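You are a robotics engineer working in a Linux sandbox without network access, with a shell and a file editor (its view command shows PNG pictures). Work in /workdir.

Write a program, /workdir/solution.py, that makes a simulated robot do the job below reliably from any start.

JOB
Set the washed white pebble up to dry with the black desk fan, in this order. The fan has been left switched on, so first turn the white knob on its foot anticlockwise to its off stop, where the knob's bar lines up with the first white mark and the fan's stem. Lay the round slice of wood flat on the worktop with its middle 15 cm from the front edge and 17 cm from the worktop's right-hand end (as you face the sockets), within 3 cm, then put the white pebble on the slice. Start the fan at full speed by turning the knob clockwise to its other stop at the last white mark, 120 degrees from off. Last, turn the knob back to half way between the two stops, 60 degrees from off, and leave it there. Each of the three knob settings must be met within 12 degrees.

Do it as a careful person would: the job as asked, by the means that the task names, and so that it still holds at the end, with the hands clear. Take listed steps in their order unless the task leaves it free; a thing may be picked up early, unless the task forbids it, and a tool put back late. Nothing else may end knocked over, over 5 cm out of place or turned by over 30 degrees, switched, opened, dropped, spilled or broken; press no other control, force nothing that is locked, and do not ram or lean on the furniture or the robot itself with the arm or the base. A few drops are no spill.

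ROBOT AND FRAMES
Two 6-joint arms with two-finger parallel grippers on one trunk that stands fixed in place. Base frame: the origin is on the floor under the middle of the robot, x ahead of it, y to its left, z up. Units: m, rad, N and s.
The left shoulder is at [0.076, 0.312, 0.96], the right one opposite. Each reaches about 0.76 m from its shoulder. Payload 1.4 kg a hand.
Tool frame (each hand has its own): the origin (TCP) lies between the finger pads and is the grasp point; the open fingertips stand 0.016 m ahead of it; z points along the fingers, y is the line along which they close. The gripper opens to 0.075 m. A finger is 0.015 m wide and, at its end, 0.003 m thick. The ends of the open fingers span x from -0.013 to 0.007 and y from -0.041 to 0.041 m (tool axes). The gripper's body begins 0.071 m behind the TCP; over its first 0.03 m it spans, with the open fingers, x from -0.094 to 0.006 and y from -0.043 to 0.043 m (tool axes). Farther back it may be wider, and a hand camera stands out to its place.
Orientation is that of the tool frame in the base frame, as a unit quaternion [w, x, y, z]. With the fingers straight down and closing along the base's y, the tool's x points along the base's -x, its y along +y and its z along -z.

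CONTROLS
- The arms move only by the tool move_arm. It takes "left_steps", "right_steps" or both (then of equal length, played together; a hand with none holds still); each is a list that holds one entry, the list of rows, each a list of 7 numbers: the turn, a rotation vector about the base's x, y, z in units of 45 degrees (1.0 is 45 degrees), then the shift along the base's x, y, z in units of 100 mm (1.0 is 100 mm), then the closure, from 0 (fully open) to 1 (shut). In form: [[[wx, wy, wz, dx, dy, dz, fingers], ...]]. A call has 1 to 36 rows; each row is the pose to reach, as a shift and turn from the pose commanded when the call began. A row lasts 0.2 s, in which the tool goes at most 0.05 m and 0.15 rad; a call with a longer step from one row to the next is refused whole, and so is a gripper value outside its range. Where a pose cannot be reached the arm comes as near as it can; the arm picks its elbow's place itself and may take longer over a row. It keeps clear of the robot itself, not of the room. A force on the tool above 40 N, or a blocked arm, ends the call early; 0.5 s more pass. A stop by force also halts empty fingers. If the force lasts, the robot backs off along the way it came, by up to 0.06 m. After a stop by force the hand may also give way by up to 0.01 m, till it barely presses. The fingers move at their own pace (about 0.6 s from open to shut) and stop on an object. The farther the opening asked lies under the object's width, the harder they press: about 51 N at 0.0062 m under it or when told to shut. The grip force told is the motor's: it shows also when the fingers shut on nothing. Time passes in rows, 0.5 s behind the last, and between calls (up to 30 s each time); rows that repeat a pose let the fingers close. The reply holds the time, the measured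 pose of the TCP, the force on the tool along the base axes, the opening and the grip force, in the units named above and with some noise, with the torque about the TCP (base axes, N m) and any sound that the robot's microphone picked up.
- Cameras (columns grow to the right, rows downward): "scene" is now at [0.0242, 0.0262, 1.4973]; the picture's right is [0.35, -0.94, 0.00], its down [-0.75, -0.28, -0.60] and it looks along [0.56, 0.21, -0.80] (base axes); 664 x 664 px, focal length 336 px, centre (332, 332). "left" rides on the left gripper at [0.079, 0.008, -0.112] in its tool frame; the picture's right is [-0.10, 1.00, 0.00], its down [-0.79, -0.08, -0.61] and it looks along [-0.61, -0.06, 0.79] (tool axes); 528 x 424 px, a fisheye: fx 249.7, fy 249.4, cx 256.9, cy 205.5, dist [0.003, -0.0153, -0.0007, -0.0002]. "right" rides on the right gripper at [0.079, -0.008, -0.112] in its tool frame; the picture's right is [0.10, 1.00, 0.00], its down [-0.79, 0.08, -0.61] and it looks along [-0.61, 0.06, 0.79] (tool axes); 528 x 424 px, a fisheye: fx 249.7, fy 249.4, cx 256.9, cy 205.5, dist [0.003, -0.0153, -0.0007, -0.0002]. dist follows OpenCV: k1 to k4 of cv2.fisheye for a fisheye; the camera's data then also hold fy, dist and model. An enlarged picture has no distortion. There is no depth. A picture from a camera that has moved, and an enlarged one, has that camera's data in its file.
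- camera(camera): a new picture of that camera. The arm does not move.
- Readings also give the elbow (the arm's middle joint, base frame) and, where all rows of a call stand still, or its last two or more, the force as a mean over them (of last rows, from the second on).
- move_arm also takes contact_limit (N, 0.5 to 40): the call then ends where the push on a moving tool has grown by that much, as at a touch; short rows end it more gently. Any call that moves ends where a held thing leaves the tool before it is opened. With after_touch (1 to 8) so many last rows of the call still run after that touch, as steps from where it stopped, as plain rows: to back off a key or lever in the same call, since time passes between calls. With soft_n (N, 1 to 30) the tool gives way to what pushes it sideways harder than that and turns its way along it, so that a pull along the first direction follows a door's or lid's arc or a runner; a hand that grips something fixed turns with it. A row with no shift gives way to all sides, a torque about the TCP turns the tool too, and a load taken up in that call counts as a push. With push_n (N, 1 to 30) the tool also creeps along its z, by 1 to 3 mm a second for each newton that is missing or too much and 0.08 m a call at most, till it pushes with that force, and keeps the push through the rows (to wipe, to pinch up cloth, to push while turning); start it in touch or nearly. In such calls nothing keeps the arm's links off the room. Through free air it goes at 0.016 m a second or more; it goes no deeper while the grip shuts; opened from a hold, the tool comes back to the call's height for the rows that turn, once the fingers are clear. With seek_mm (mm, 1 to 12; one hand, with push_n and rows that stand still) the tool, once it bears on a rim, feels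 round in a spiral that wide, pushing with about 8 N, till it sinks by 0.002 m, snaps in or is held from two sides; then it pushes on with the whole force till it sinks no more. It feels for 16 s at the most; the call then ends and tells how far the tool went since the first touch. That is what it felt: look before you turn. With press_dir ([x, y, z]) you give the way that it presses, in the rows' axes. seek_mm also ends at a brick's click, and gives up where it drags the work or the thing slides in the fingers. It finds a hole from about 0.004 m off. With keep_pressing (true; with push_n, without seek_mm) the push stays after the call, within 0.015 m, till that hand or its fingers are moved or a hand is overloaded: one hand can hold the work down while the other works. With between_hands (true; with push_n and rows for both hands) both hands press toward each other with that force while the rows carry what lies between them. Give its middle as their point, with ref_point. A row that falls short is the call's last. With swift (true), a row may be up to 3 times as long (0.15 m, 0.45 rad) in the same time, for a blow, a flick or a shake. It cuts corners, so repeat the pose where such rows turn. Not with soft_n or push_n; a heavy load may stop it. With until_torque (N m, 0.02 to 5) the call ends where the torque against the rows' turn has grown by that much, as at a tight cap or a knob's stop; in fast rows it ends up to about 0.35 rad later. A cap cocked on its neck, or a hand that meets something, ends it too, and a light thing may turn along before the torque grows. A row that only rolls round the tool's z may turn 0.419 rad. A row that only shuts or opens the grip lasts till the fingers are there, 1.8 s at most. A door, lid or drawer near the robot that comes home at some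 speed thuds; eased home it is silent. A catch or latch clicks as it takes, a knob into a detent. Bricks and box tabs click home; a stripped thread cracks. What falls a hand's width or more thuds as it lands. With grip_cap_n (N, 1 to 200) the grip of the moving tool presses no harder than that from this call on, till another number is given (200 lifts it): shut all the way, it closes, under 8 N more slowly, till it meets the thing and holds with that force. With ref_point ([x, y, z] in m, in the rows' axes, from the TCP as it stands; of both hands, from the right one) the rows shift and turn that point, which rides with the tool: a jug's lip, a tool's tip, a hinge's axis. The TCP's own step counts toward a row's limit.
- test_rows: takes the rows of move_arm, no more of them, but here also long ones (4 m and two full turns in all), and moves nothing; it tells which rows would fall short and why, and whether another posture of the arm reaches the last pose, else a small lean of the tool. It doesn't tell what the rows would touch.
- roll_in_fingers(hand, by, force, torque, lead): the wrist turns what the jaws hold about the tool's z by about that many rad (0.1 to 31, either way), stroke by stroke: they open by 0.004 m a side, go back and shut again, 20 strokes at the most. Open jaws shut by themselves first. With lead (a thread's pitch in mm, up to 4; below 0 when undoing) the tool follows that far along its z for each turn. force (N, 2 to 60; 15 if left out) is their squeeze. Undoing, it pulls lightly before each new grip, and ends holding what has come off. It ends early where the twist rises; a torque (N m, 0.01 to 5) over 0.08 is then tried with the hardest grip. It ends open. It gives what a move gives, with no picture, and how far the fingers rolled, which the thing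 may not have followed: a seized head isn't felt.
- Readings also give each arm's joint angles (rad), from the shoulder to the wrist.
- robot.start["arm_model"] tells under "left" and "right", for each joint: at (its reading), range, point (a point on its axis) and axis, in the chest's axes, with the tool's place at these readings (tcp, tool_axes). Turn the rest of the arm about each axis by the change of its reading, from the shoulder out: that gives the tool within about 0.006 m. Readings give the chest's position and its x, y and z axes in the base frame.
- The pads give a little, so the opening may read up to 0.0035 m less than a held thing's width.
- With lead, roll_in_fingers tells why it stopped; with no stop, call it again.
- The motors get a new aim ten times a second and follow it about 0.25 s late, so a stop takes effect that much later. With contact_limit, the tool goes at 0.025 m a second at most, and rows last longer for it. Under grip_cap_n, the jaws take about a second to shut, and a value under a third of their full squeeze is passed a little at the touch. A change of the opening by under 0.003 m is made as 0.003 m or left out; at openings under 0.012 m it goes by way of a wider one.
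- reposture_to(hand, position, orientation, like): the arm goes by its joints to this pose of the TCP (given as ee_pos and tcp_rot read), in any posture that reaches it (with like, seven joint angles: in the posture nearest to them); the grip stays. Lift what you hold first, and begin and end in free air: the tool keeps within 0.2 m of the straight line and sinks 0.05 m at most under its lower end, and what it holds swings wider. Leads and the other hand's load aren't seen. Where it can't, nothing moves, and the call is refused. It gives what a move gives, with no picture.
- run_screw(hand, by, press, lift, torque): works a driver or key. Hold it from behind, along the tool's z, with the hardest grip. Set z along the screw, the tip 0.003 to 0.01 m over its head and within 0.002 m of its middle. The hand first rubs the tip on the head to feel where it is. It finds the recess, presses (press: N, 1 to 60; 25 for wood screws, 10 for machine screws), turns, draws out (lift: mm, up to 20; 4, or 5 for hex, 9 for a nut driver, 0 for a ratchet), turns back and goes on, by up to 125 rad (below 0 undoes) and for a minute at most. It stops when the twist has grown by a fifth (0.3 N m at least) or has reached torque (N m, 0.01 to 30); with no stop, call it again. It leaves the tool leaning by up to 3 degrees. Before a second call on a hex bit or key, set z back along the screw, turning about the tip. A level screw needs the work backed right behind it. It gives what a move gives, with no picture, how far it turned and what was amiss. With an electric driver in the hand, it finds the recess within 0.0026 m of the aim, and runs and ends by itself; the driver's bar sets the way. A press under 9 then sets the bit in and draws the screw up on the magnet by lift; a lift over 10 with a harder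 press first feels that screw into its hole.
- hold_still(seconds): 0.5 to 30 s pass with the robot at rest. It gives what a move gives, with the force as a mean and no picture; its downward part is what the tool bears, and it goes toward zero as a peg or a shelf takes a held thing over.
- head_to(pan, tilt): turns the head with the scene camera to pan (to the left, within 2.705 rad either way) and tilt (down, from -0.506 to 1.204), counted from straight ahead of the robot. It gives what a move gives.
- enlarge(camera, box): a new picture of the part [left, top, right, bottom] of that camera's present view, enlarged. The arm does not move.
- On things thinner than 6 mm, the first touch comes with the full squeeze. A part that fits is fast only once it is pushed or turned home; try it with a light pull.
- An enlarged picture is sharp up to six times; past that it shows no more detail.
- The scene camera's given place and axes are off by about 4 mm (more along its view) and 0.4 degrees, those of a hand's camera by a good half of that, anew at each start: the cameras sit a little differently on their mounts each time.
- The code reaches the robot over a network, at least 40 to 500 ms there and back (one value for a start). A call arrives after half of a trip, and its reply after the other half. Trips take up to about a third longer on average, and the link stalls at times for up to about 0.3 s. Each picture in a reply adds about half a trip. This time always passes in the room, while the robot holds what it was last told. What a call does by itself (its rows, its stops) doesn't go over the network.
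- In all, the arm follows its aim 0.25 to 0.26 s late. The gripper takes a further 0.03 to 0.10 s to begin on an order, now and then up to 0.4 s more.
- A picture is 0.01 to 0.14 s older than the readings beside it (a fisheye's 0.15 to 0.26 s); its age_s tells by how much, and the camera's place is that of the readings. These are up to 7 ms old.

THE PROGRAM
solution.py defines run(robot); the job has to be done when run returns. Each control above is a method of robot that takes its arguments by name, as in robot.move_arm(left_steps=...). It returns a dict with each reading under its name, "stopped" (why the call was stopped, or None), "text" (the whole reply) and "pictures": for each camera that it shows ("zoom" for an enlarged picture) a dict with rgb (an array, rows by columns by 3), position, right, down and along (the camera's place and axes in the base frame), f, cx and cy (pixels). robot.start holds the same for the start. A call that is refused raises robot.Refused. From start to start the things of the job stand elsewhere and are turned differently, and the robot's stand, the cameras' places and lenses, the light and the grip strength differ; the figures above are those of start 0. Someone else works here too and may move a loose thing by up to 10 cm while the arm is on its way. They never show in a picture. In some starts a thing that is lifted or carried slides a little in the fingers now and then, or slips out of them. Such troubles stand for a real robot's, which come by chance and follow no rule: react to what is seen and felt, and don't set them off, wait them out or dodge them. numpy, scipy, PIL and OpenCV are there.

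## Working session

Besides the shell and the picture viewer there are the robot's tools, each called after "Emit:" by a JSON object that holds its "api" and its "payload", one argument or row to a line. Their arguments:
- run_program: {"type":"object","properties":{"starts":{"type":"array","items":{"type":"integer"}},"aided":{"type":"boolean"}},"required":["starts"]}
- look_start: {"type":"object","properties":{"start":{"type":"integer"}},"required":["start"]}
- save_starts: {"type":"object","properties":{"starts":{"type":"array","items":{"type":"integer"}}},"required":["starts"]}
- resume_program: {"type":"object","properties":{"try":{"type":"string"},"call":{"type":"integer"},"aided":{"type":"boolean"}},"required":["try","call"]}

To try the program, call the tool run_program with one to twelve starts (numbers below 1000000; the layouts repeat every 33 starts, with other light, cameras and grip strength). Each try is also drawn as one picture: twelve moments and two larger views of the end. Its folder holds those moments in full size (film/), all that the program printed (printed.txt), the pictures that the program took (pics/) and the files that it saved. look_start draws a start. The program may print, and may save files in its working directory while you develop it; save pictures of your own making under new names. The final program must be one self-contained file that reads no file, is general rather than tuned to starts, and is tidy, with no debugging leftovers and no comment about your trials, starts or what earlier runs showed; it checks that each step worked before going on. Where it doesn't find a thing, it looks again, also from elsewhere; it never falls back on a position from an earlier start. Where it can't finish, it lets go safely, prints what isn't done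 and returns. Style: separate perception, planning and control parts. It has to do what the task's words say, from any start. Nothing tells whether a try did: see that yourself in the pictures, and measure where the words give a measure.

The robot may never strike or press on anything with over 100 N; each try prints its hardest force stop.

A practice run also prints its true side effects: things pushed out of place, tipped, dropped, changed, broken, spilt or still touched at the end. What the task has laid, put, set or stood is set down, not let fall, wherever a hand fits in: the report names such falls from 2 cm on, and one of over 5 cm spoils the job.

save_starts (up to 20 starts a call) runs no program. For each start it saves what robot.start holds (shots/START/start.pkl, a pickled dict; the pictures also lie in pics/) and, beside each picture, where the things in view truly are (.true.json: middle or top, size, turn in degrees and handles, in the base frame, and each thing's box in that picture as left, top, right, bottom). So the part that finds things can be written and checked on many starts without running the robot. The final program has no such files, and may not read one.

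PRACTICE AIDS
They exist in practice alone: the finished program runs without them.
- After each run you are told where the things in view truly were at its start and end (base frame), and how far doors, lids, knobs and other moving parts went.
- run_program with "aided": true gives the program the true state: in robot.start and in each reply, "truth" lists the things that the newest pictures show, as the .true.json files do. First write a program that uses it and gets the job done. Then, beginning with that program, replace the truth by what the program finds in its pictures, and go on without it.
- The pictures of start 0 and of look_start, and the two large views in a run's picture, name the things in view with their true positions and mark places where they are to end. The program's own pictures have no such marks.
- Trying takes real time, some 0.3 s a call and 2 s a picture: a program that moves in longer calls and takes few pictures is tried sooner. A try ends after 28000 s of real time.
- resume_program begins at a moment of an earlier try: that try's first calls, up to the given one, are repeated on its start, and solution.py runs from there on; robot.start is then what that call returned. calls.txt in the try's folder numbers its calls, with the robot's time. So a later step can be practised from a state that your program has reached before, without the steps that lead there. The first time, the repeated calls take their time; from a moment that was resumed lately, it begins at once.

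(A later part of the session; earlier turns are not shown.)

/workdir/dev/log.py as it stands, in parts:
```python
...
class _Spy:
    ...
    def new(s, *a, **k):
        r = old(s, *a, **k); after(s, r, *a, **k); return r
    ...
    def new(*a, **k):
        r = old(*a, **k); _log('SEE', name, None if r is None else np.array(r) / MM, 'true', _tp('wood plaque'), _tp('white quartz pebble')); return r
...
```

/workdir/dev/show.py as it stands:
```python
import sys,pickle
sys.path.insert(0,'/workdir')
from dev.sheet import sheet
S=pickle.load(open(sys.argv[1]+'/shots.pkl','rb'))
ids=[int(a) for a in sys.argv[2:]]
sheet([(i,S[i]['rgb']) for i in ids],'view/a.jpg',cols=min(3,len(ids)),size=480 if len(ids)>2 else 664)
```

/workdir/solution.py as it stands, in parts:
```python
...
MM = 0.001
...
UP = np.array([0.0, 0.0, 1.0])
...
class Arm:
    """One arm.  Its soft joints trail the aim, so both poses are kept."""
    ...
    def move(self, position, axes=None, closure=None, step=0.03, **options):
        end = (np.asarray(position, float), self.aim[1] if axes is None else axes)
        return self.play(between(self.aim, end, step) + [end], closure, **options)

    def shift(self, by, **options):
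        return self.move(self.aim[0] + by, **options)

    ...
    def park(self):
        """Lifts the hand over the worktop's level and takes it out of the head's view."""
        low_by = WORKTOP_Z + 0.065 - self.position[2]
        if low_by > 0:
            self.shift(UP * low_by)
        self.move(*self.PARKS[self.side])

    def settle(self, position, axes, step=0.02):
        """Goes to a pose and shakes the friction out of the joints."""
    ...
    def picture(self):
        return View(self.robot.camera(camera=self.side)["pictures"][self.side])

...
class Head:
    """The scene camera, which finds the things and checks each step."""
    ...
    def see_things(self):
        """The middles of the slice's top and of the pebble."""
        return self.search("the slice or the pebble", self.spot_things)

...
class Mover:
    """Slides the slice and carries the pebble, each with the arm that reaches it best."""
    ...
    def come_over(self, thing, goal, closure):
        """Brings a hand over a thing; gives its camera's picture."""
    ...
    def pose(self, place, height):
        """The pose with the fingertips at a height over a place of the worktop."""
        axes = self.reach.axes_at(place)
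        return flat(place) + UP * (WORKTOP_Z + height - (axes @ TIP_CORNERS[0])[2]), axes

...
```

```bash
cd /workdir && cut -c1-190 runs/015_start0/log.txt | sed 's/ dial 85.0//' ; echo; cut -c1-190 runs/015_start1/log.txt | sed 's/ dial 85.0//' | tail -n +8
```

```text
  mv l [ 261.9  469.3 1050.4] lag [-1.9  0.7 -0.4] dq [ -5 -10  11  -8   3  -1] F [1.4 1.5 3.3] gap 0.075
  mv r [ 394.3 -296.6  969. ] lag [ 2.6 -0.1  6. ] dq [  0  -6 -19   7   0   0] F [-0.1 -0.2 -1.9] gap 0.075
  mv r [ 450.4 -359.8 1118.3] lag [-0.4 -0.2  1.7] dq [  3  -7   7 -11   8   2] F [ 1.8 -1.3  1.6] gap 0.075
  pic 0 camera scene
  pic 1 enlarge scene
  pic 2 enlarge scene
  pic 3 enlarge scene
SEE find_slice [419.6 191.2 922. ] true [418. 189. 916.] [564. 219. 926.]
SEE find_pebble [566.1 225.4 926.5] true [418. 189. 916.] [564. 219. 926.]
THINGS [419.6 191.2 922. ] [566.1 225.4 926.5] goal [447.5  23.1 910. ] true [418. 189. 916.] [564. 219. 926.]
  mv l [ 294.5  126.3 1018.6] lag [ 3.  -3.2  1.4] dq [  1   8  -7 -12  -5  -8] F [-0.2 -1.   1. ] gap 0.0
  mv l [419.9 190.8 998.2] lag [-0.3  0.4  0.6] dq [-1 -5  4 -4 -2 -3] F [-0.7  0.7  0. ] gap 0.0
  pic 4 camera left
OVER left pitch 37
SEE find_slice [419.9 181.9 922. ] true [418. 189. 916.] [564. 219. 926.]
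  mv l [431.6 187.3 940.2] lag [-17.8   5.9 -27.4] dq [-2 29 38 31 -3 -4] F [-0.8  0.3  8. ] gap 0.0
  mv l [460.   27.9 940.9] lag [-17.1  -1.5 -28.1] dq [ 11  44   7  46 -33   7] F [-3.4  3.4  3.8] gap 0.0
  mv l [443.   17.6 930.6] lag [-18.7   7.6 -17.8] dq [  1   6  22  61 -28   8] F [ 4.8 -2.5  2.2] gap 0.0
  mv l [441.1  22.  930.4] lag [-18.2  12.4 -17.6] dq [ -4   1  24  71 -16  -1] F [ 4.8 -2.4  2.3] gap 0.0
  mv l [439.9  24.2 930.5] lag [-16.5  15.3 -17.7] dq [-6  2 22 75 -3 -6] F [ 4.  -4.1  2.3] gap 0.0
  pic 5 camera left
  mv l [438.5  24.7 952.7] lag [ 1.4 -0.5 -2.2] dq [  0  12 -10   5   3   1] F [-4.5  4.2 -2.5] gap 0.0
  mv l [438.4  25.8 991. ] lag [ 0.1 -1.1  4.8] dq [ 1 -6 -6  2 -2 -4] F [-5.4  2.3 -4.1] gap 0.0
  mv l [ 299.5  123.1 1021.7] lag [-2.   0.  -1.7] dq [ 5 -1  5  3  2  0] F [ 2.1 -1.4  1.9] gap 0.0
  mv l [ 259.6  471.3 1049.2] lag [ 0.4 -1.3  0.8] dq [ 6 -2 -1  2  6 11] F [-2.9 -2.6 -4.9] gap 0.0
  pic 6 enlarge scene
SEE find_slice [457.   82.5 922. ] true [456.  80. 916.] [564. 219. 926.]
SEE find_pebble [566.2 225.5 926.5] true [456.  80. 916.] [564. 219. 926.]
THINGS [457.   82.5 922. ] [566.2 225.5 926.5] goal [447.5  23.1 910. ] true [456.  80. 916.] [564. 219. 926.]
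  mv l [ 295.1  125.1 1018.8] lag [ 2.4 -2.   1.2] dq [ 1  6 -6 -8 -2 -8] F [-1.5  1.3 -2.3] gap 0.0745
  mv l [564.  225.1 997.8] lag [ 2.   0.6 -0.2] dq [-2  3 -1 -7 -3 -6] F [-5.1  0.6 -2.9] gap 0.0745
  mv l [565.9 226.3 994.2] lag [ 1.2 -0.4  2.4] dq [ 1 -3 -1 -5  0  0] F [ 0.3  0.3 -0.7] gap 0.0745
  pic 7 camera left
OVER left pitch 37
SEE find_pebble [570.8 215.3 926.5] true [456.  80. 916.] [564. 219. 926.]
  mv l [569.3 225.4 929.9] lag [ -2.   -0.3 -12.1] dq [  2  12  24 -23   2   1] F [2.3 1.  4.9] gap 0.0745
  pic 8 camera left
  mv l [569.3 224.6 929.4] lag [ -2.    0.5 -11.6] dq [  2  11  23 -20   8  -1] F [ 0.4 -0.6  3. ] gap 0.0485
  pic 9 camera left
  mv l [562.3 224.8 961.8] lag [5.  0.3 9.6] dq [  1  -7 -15  -8   8  -1] F [-2.9  0.6 -3.8] gap 0.0485
  mv l [455.2  84.5 960.7] lag [ 1.8 -2.  10.7] dq [  4 -26   7 -21   5   1] F [ 5.2 -2.2  0.3] gap 0.0485
  mv l [454.7  85.3 953.2] lag [ 3.4 -2.8  7.8] dq [  2 -14   2 -22   0   3] F [-3.8  1.4 -3.6] gap 0.0485
  mv l [456.3  83.3 957.2] lag [ 2.9 -2.2  6.9] dq [  1 -12   1 -18   0   0] F [ 2.  -1.2  0. ] gap 0.0485
  pic 10 camera left
  mv l [464.2  78.5 942.5] lag [ -5.    2.6 -16.1] dq [  1  15  32 -17   2   0] F [ 1.9 -1.1  6.6] gap 0.0485
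  pic 11 camera left
  mv l [464.9  78.2 943.7] lag [ -5.7   2.9 -17.3] dq [  1  14  37 -19   2   0] F [ 0.1 -0.6  0. ] gap 0.0745
  mv l [464.5  78.8 993.6] lag [ 0.4 -0.6  2.2] dq [  1   4 -15  12   1   1] F [-3.1  1.8 -1.2] gap 0.0745
  mv l [ 297.9  122.2 1021.5] lag [-0.4  0.9 -1.5] dq [ 2 -2  7 -2  6 -3] F [0.4 0.2 0. ] gap 0.0745
  mv l [ 260.2  468.7 1047.8] lag [-0.2  1.3  2.2] dq [ -1   6 -14  10   6   3] F [-1.2 -2.  -2.6] gap 0.0745
  pic 12 enlarge scene
SEE find_slice [456.9  82.  922. ] true [456.  79. 916.] [462.  83. 938.]
SEE find_pebble [471.8  91.5 926.5] true [456.  79. 916.] [462.  83. 938.]
THINGS [456.9  82.  922. ] [462.7  89.6 938.5] goal [447.5  23.1 910. ] true [456.  79. 916.] [462.  83. 938.]

  pic 3 enlarge scene
SEE find_slice [500.6 123.3 922. ] true [493. 114. 916.] [606.  86. 926.]
SEE find_pebble [616.3  97.9 926.5] true [493. 114. 916.] [606.  86. 926.]
THINGS [500.6 123.3 922. ] [616.3  97.9 926.5] goal [ 499.4 -123.3  910. ] true [493. 114. 916.] [606.  86. 926.]
  mv l [ 349.5  -16.9 1016.5] lag [ 0.3 -5.7  3.5] dq [  6  10 -21   2  -6  -1] F [-2.3  2.7 -1. ] gap 0.0
  mv l [499.5 123.6 996.9] lag [ 1.1 -0.3  1.3] dq [-1  0 -3 -3  0  1] F [-3.6  2.7 -3.2] gap 0.0
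  pic 4 camera left
OVER left pitch 42
SEE find_slice [489.6 119.8 922. ] true [493. 114. 916.] [606.  86. 926.]
  mv l [496.8 122.  922.5] lag [ -2.1   0.8 -10.3] dq [  1  13  17 -15   3   3] F [-0.7  0.3  3.6] gap 0.0
  mv l [ 500.2 -112.7  924.6] lag [ -5.8  -5.7 -12.4] dq [  9  27 -12   8 -19  -4] F [-5.8  6.1  0.2] gap 0.0
  mv l [ 493.  -120.2  924.8] lag [ -5.   -4.  -12.6] dq [  5  24  -6   5 -18   4] F [-4.9  4.9  0.6] gap 0.0
  pic 5 camera left
  mv l [ 493.2 -120.3  949.4] lag [-0.2  0.1 -4.6] dq [ -3  10  -4   4 -11  -4] F [-5.7  5.4 -1.7] gap 0.0
  mv l [ 493.2 -120.5 1005.4] lag [  0.    0.2 -10.2] dq None F [ 0.7 -1.4  2.5] gap 0.0
  mv l [ 351.1  -19.9 1014.3] lag [-1.3 -2.7  5.7] dq [  6  -5 -11   4   0   4] F [-2.7  2.1 -3.1] gap 0.0
  mv l [ 261.2  466.7 1048.9] lag [-1.2  3.3  1.1] dq [-11   5  -8   3   0  -9] F [-1.1 -1.7 -3.1] gap 0.0
  pic 6 enlarge scene
SEE find_slice [449.5 -76.4 922. ] true [443. -85. 916.] [606.  86. 926.]
SEE find_pebble [616.3  97.9 926.5] true [443. -85. 916.] [606.  86. 926.]
THINGS [449.5 -76.4 922. ] [616.3  97.9 926.5] goal [ 499.4 -123.3  910. ] true [443. -85. 916.] [606.  86. 926.]
  mv l [ 348.6  -17.2 1019.4] lag [ 1.2 -5.4  0.6] dq [  4  14 -15  -5  -6  -2] F [-3.   3.  -0.9] gap 0.075
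  mv l [616.4  96.  994.2] lag [0.4 1.8 3.2] dq [ -2 -12  13  -9   3  -1] F [-5.8  2.5 -2. ] gap 0.075
  pic 7 camera left
OVER left pitch 42
SEE find_pebble [607.5  91.9 926.5] true [443. -85. 916.] [606.  86. 926.]
  mv l [614.9  97.8 923.7] lag [ 1.7  1.9 -6.5] dq [ -5   4  19 -25  -3  -3] F [ 7.4 -4.8  6.6] gap 0.075
  pic 8 camera left
  mv l [617.2 100.7 923.1] lag [-0.6 -1.  -5.9] dq [ -3  13  -7   6 -16   2] F [ 4.3 -2.   2.9] gap 0.0491
  pic 9 camera left
  mv l [611.7 102.6 959.6] lag [ 4.9 -2.9  5.5] dq [  0   7 -23  -7  -5   4] F [-9.2  3.6 -4.3] gap 0.0491
  mv l [448.5 -72.2 950. ] lag [ 1.  -4.2 15.1] dq [  4 -26   3 -20  -4  -4] F [ 0.8 -0.4 -3.2] gap 0.0491
  mv l [446.6 -71.6 946.2] lag [ 3.3 -4.   9.6] dq [  0 -12  -2 -22  -2   1] F [ 0.7 -0.8 -0.8] gap 0.0491
  mv l [447.7 -72.2 948.4] lag [ 3.6 -5.9 10.8] dq [  2  -8 -11 -20  -4  -2] F [-7.5  7.4 -5. ] gap 0.0491
  mv l [448.9 -76.8 953.6] lag [ 3.3 -3.4  8. ] dq [  0  -8  -4 -18   0   1] F [-4.6  4.1 -3.5] gap 0.0491
  pic 10 camera left
  mv l [457.2 -83.4 936.5] lag [ -5.    3.2 -16.4] dq [ 2 17 18  4  0  0] F [ 2.1 -2.3  5.1] gap 0.0491
  pic 11 camera left
  mv l [457.7 -84.4 935.8] lag [ -5.5   4.2 -15.7] dq [ 1 19  8 21 -1  0] F [ 1.8 -2.5  3.6] gap 0.075
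  mv l [456.3 -83.8 999. ] lag [ 1.4 -0.6 -3.8] dq [ -1  18 -20  14   2   1] F [-4.8  5.4 -2.5] gap 0.075
  mv l [ 351.4  -25.4 1015.9] lag [-1.6  2.8  4.1] dq [ -2 -17   7   3  -1  -3] F [ 4.5 -4.7  3. ] gap 0.075
  mv l [ 259.6  469.9 1047.9] lag [0.4 0.1 2.1] dq [  1   3 -10   7   0   1] F [-0.4 -0.9 -2.6] gap 0.075
  pic 12 enlarge scene
SEE find_slice [449.7 -76.3 922. ] true [443. -85. 916.] [449. -82. 938.]
SEE find_pebble [465.1 -71.9 926.5] true [443. -85. 916.] [449. -82. 938.]
THINGS [449.7 -76.3 922. ] [456.2 -70.4 938.5] goal [ 499.4 -123.3  910. ] true [443. -85. 916.] [449. -82. 938.]
```

```bash
cd /workdir && python dev/show.py runs/015_start0 4 5 7 8 9 11 && cp view/a.jpg view/b.jpg && python dev/show.py runs/015_start1 4 5 7 8 9 11
```

```text
(no output)
```

View /workdir/view/b.jpg

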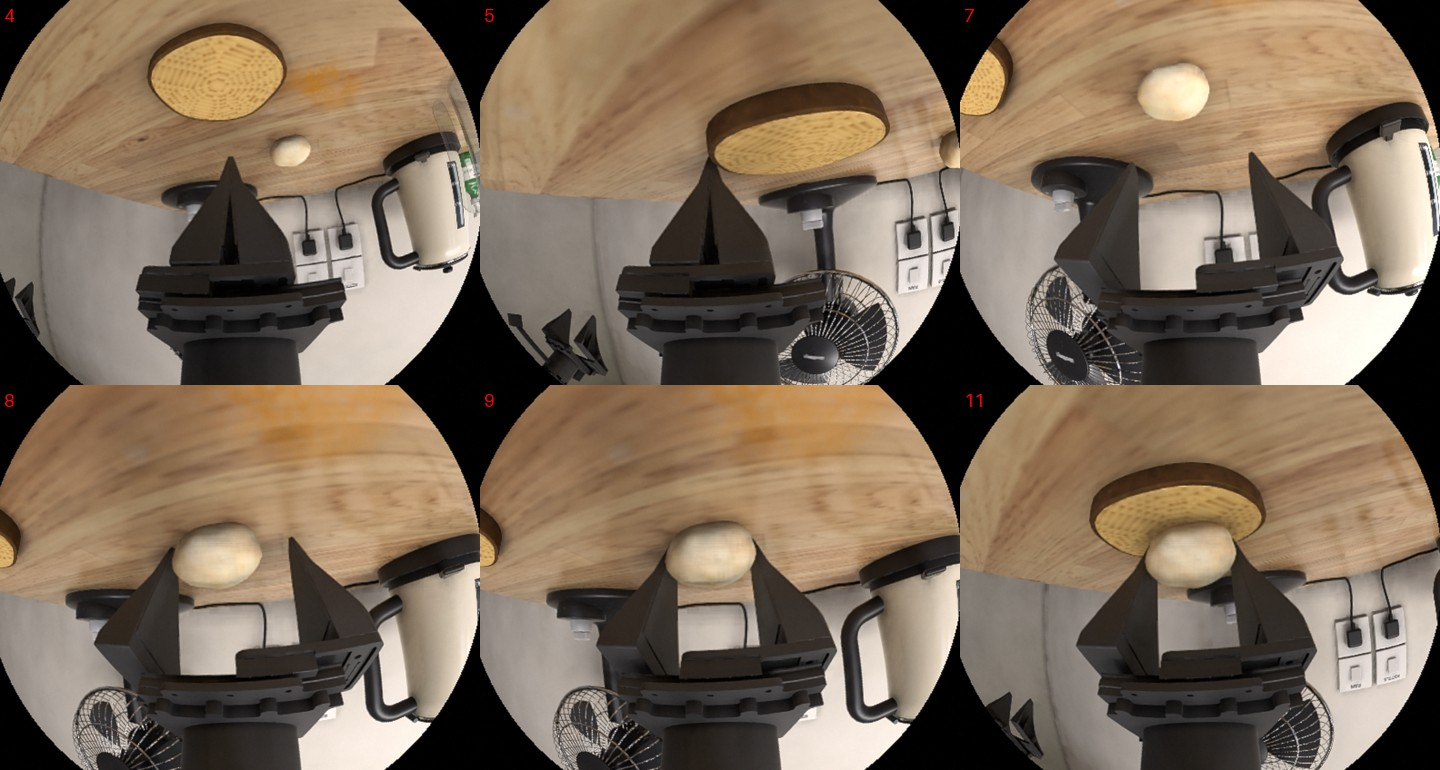

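View /workdir/view/a.jpg

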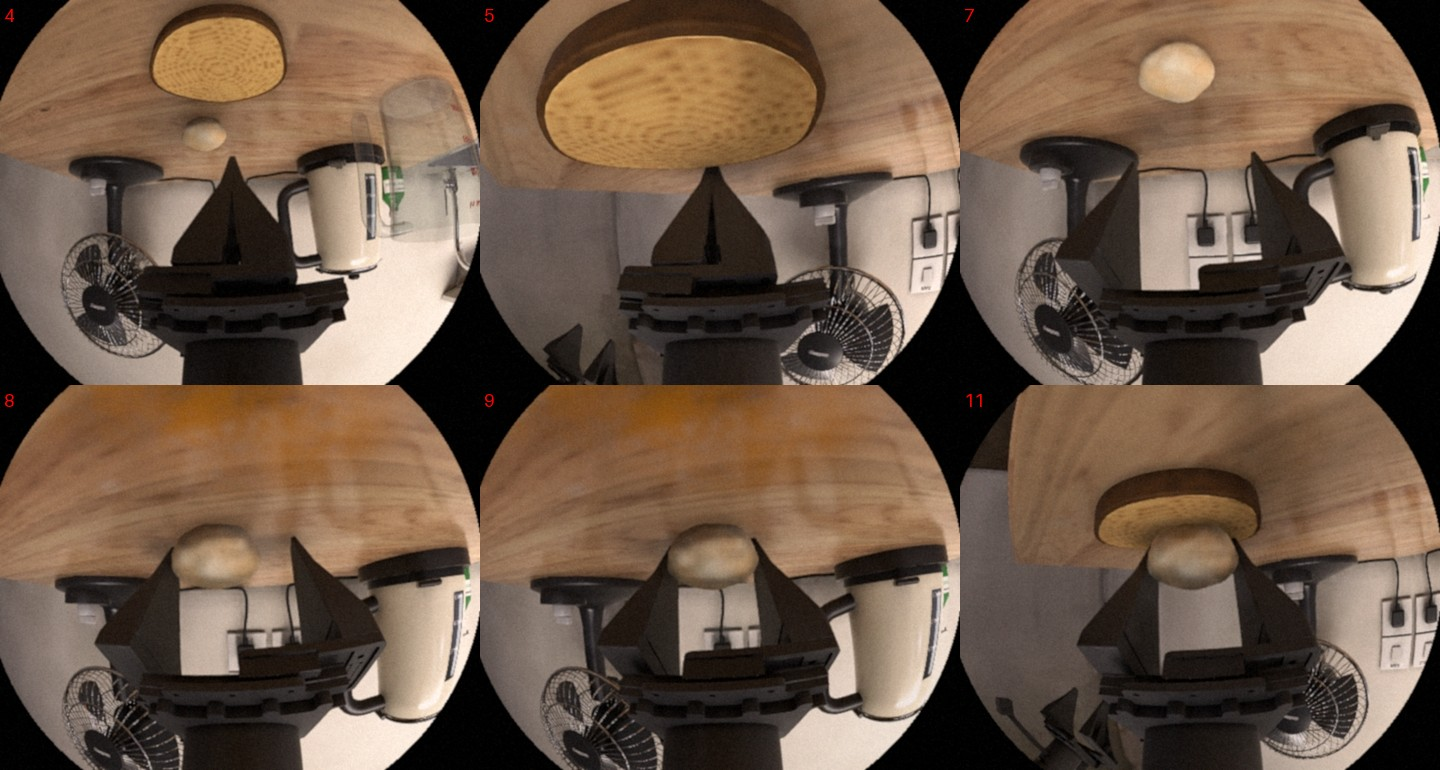

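```bash
cd /workdir && cat > dev/e8.py <<'E'
def run(robot):
    arms=[Arm(robot,'left'),Arm(robot,'right')]
    for a in arms: a.park()
    H=Head(robot); M=Mover(arms,H)
    w,p=H.see_things()
    M.come_over(w,H.goal,1.0); arm=M.arm
    T=lambda: np.array(_TR['wood plaque']['centre'])
    for press,step,d in ((25,15,(0,-60,0)),(25,4,(0,60,0)),(45,15,(0,-60,0)),(45,4,(0,60,0)),(35,8,(0,-60,0)),(35,8,(-40,0,0)),(35,8,(40,0,0))):
        w=T(); d=np.array(d)*MM
        arm.settle(*M.pose(w-0.15*d,0.04))
        arm.move(arm.aim[0]-UP*(0.04-0.012+press*MM),step=0.012)
        arm.picture(); s0,t0=T(),arm.position.copy(); o=[]
        for k in range(2):
            arm.shift(d/2,step=step*MM); arm.picture()
            o+=[(arm.position-t0)/MM,(T()-s0)[:2]/MM]
        print(press,step,'z',round(t0[2]/MM),'F',arm.force,*o)
        arm.move(arm.position+UP*0.04); arm.picture()
E
cat src/*.py dev/e8.py dev/log.py > solution.py
```

```text
(no output)
```

Emit:
{"api": "run_program", "payload": {
  "starts": [0,1],
  "aided": true
}}

```text
start 0: the program ran to its end; ended at 117 s after 74 calls; force stops 0; side effects: none; picture: runs/016_start0/film.png
truly, at the start (base frame, m): desk fan speed dial middle [0.663, 0.02, 0.957], turned to 85.0 degrees (shut 0.0, open 120.0); wood plaque middle [0.418, 0.189, 0.916], turned 130.0 degrees; spot before the fan top [0.448, 0.02, 0.91], turned 0.0 degrees; white quartz pebble middle [0.564, 0.219, 0.926], turned 96.0 degrees; measuring jug middle [0.478, 0.46, 0.982], turned -90.0 degrees; kettle switch middle [0.621, 0.423, 0.948], turned to 0.0 degrees (shut 0.0, open 14.0)
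truly, at the end (base frame, m): desk fan speed dial middle [0.663, 0.02, 0.957], turned to 85.0 degrees (shut 0.0, open 120.0); wood plaque middle [0.505, 0.128, 0.916], turned 124.0 degrees; spot before the fan top [0.448, 0.02, 0.91], turned 0.0 degrees; white quartz pebble middle [0.564, 0.219, 0.926], turned 96.0 degrees; desk fan middle [0.733, 0.02, 1.109], turned -90.0 degrees; desk fan vanes middle [0.691, 0.02, 1.175], turned to 55.8 degrees (shut 0.0, open 180.0); kettle switch middle [0.621, 0.423, 0.948], turned to 0.0 degrees (shut 0.0, open 14.0); measuring jug middle [0.478, 0.46, 0.982], turned -90.0 degrees; desk fan cord middle [0.868, 0.147, 0.934]; kettle middle [0.718, 0.447, 1.024], turned -90.0 degrees; desk fan plug middle [0.906, 0.205, 1.05], turned -90.0 degrees; kettle base middle [0.718, 0.478, 0.921], turned -90.0 degrees; kettle base cord middle [0.859, 0.356, 0.934]; kettle base plug middle [0.906, 0.3, 1.05], turned -90.0 degrees; fan socket switch middle [0.904, 0.205, 1.137], turned to 7.0 degrees (shut -7.0, open 7.0); kettle lid middle [0.719, 0.475, 1.125], turned to -0.0 degrees (shut 0.0, open 82.0)
truly, parts that move: desk fan speed dial turns from 0 (shut) to 120 (open) degrees: 85 at the start, 85 to 85 on the way, 85 at the end; kettle switch turns from 0 (shut) to 14 (open) degrees: 0 at the start, 0 to 0 on the way, 0 at the end; desk fan vanes turns from 0 (shut) to 180 (open) degrees: 55.8 at the start, 55.8 to 55.8 on the way, 55.8 at the end; kettle lid turns from 0 (shut) to 82 (open) degrees: -0 at the start, -0 to -0 on the way, -0 at the end; right cupboard door turns from 0 (shut) to 94 (open) degrees: 0 at the start, 0 to 0 on the way, 0 at the end; fan socket switch turns from -7 (shut) to 7 (open) degrees: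 7 at the start, 7 to 7 on the way, 7 at the end
25 15 z 940 F [-0.9  3.8  5. ] [  3.4 -20.7  -0.2] [ 3. -9.] [  5.5 -51.2   0.2] [  5. -26.]
25 4 z 940 F [ 1.9 -2.9  4.5] [ 5.4 15.5  0.1] [0. 1.] [ 9.9 48.  -0.1] [2. 8.]
45 15 z 939 F [-1.2  1.2  3.5] [  0.5 -34.3   0. ] [0. 0.] [ -6.2 -60.5  -9.7] [-2.  2.]
45 4 z 939 F [ 1.5 -1.5  7. ] [12.5 29.1  0.3] [1. 0.] [  3.3  61.5 -11. ] [-4. -3.]
35 8 z 940 F [-1.4  4.5  5.5] [  5.2 -17.1  -0.5] [ 1. -3.] [  7.7 -48.5  -0.2] [  2. -18.]
35 8 z 940 F [3.8 0.3 6.1] [-3.7 -1.9  0.5] [ 0. -1.] [-23.3  -1.9   0.3] [-6.  0.]
35 8 z 940 F [-5.6  0.3  5. ] [18.4 -2.7  0.1] [ 8. -2.] [35.6 -2.3  0.1] [16. -2.]

start 1: the program ran to its end; ended at 125 s after 77 calls; force stops 0; side effects: none; picture: runs/016_start1/film.png
truly, at the start (base frame, m): desk fan speed dial middle [0.713, -0.13, 0.957], turned to 85.0 degrees (shut 0.0, open 120.0); wood plaque middle [0.493, 0.114, 0.916], turned -169.0 degrees; spot before the fan top [0.498, -0.13, 0.91], turned 0.0 degrees; white quartz pebble middle [0.606, 0.086, 0.926], turned -21.0 degrees; measuring jug middle [0.528, 0.31, 0.982], turned -90.0 degrees; kettle switch middle [0.671, 0.273, 0.948], turned to 0.0 degrees (shut 0.0, open 14.0); left cupboard door middle [0.397, 0.311, 0.51], turned to 0.0 degrees (shut 0.0, open 94.0); right cupboard door middle [0.397, -0.082, 0.51], turned to 0.0 degrees (shut 0.0, open 94.0)
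truly, at the end (base frame, m): desk fan speed dial middle [0.713, -0.13, 0.957], turned to 85.0 degrees (shut 0.0, open 120.0); wood plaque middle [0.499, 0.11, 0.916], turned -167.0 degrees; spot before the fan top [0.498, -0.13, 0.91], turned 0.0 degrees; white quartz pebble middle [0.606, 0.086, 0.926], turned -21.0 degrees; kettle switch middle [0.671, 0.273, 0.948], turned to 0.0 degrees (shut 0.0, open 14.0); measuring jug middle [0.528, 0.31, 0.982], turned -90.0 degrees; kettle middle [0.768, 0.297, 1.024], turned -90.0 degrees; kettle base middle [0.768, 0.328, 0.921], turned -90.0 degrees; desk fan middle [0.783, -0.13, 1.109], turned -90.0 degrees; kettle lid middle [0.769, 0.325, 1.125], turned to -0.0 degrees (shut 0.0, open 82.0); desk fan vanes middle [0.741, -0.13, 1.175], turned to 55.8 degrees (shut 0.0, open 180.0); kettle base cord middle [0.909, 0.206, 0.934]; desk fan cord middle [0.918, -0.003, 0.934]; desk fan plug middle [0.956, 0.055, 1.05], turned -90.0 degrees; kettle base plug middle [0.956, 0.15, 1.05], turned -90.0 degrees; fan socket switch middle [0.954, 0.055, 1.137], turned to 7.0 degrees (shut -7.0, open 7.0)
truly, parts that move: desk fan speed dial turns from 0 (shut) to 120 (open) degrees: 85 at the start, 85 to 85 on the way, 85 at the end; kettle switch turns from 0 (shut) to 14 (open) degrees: 0 at the start, 0 to 0 on the way, 0 at the end; left cupboard door turns from 0 (shut) to 94 (open) degrees: 0 at the start, 0 to 0 on the way, 0 at the end; right cupboard door turns from 0 (shut) to 94 (open) degrees: 0 at the start, 0 to 0 on the way, 0 at the end; desk fan vanes turns from 0 (shut) to 180 (open) degrees: 55.8 at the start, 55.8 to 55.8 on the way, 55.8 at the end; kettle lid turns from 0 (shut) to 82 (open) degrees: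 -0 at the start, -0 to -0 on the way, -0 at the end; fan socket switch turns from -7 (shut) to 7 (open) degrees: 7 at the start, 7 to 7 on the way, 7 at the end
25 15 z 934 F [-3.5  3.7  1.4] [  2.5 -29.4  -0.1] [0. 0.] [ -2.7 -56.8 -10.7] [0. 1.]
25 4 z 934 F [ 4.  -1.8  3.4] [ 8.8 27.6 -0.9] [0. 0.] [ 9.9 58.1 -1. ] [0. 0.]
45 15 z 932 F [-1.9  3.7  3.3] [  1.2 -31.8   0. ] [0. 0.] [ -3.4 -54.5 -10.4] [-1.  0.]
45 4 z 932 F [ 2.9 -2.1  5.2] [ 7.5 31.2 -0.5] [0. 0.] [ 7.3 62.3 -1.2] [0. 0.]
35 8 z 932 F [-3.2  4.3  1. ] [  1.  -30.6   0.3] [0. 0.] [ -4.6 -53.  -10.3] [-1.  3.]
35 8 z 932 F [ 3.6 -0.7  5. ] [-13.3  -0.4   0.1] [0. 0.] [-33.   -0.8   0. ] [0. 0.]
35 8 z 932 F [-3.9  1.3  1.6] [19.5  0.9 -0.4] [0. 0.] [39.1  1.2 -3.7] [-2.  0.]
```

View /workdir/runs/015_start1/film.png

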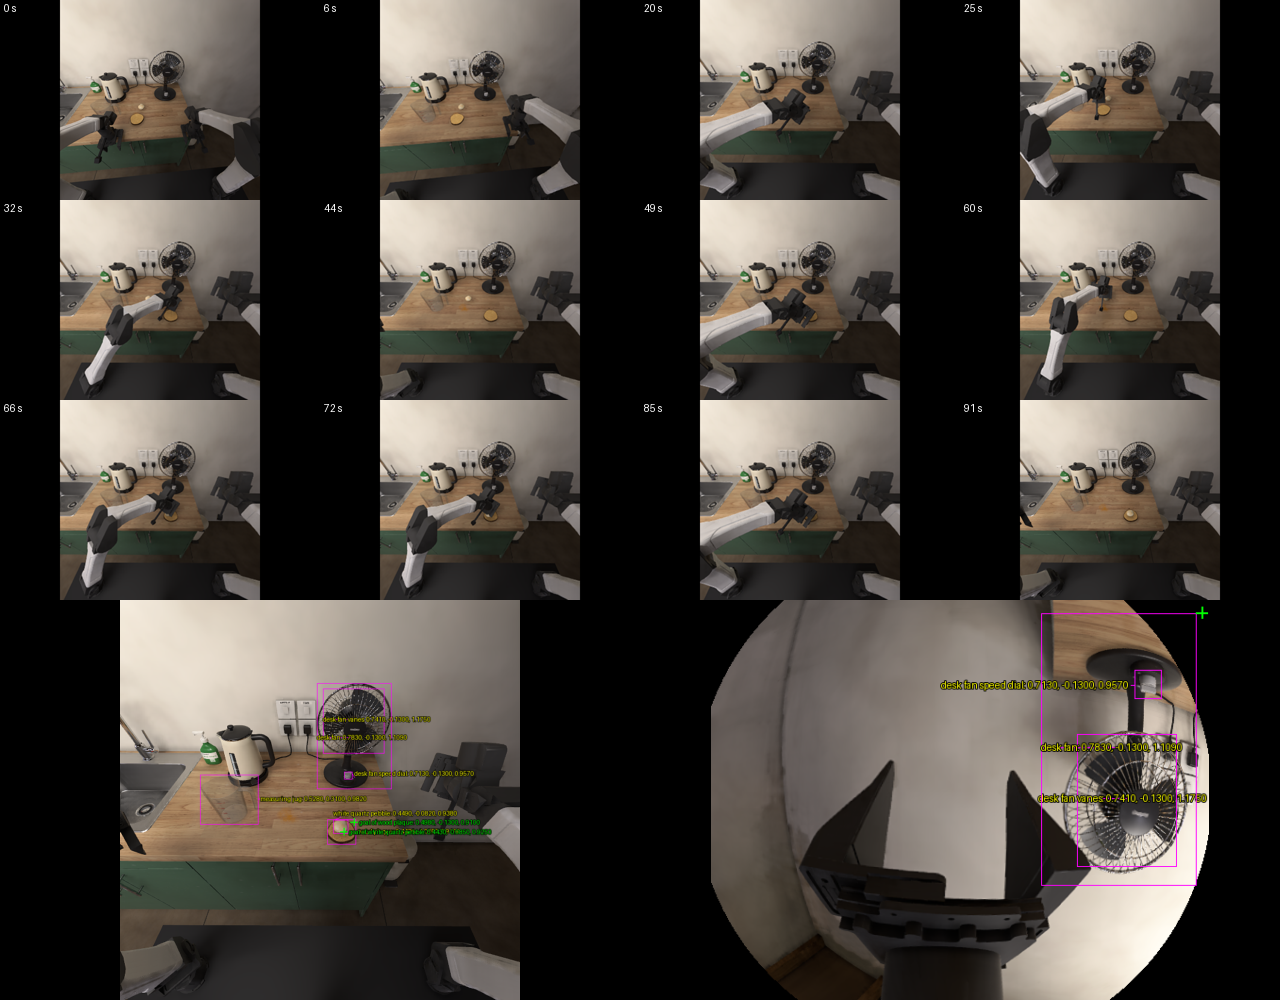

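```bash
cd /workdir && cut -c1-150 runs/015_start1/calls.txt | head -22; ls runs/015_start1/film
```

```text
1 1.7 s move_arm
2 4.4 s move_arm
3 6.2 s move_arm
4 9.5 s move_arm
5 10.9 s head_to
6 11.2 s camera
7 11.8 s enlarge
8 13.7 s enlarge
9 14.7 s enlarge
10 19.6 s move_arm
11 24.2 s move_arm
12 24.6 s camera
13 27.4 s move_arm
14 31.9 s move_arm
15 33.2 s move_arm
16 33.5 s camera
17 35.3 s move_arm
18 37.2 s move_arm
19 39.5 s move_arm
20 44.0 s move_arm
21 44.3 s enlarge
22 49.2 s move_arm
00_0s.png
01_6s.png
02_20s.png
03_25s.png
04_32s.png
05_44s.png
06_49s.png
07_60s.png
08_66s.png
09_72s.png
10_85s.png
11_91s.png
```

```bash
cd /workdir && python - <<'E'
from PIL import Image
a=[Image.open(f'runs/015_start1/film/{n}.png').convert('RGB') for n in ('02_20s','03_25s','04_32s')]
print(a[0].size)
w=a[0].size[0]
im=Image.new('RGB',(1500,500))
for i,x in enumerate(a): im.paste(x.crop((int(w*.25),int(w*.3),int(w*.7),int(w*.75))).resize((500,500),Image.LANCZOS),(500*i,0))
im.save('view/a.jpg',quality=90)
E
```

```text
(640, 400)
```

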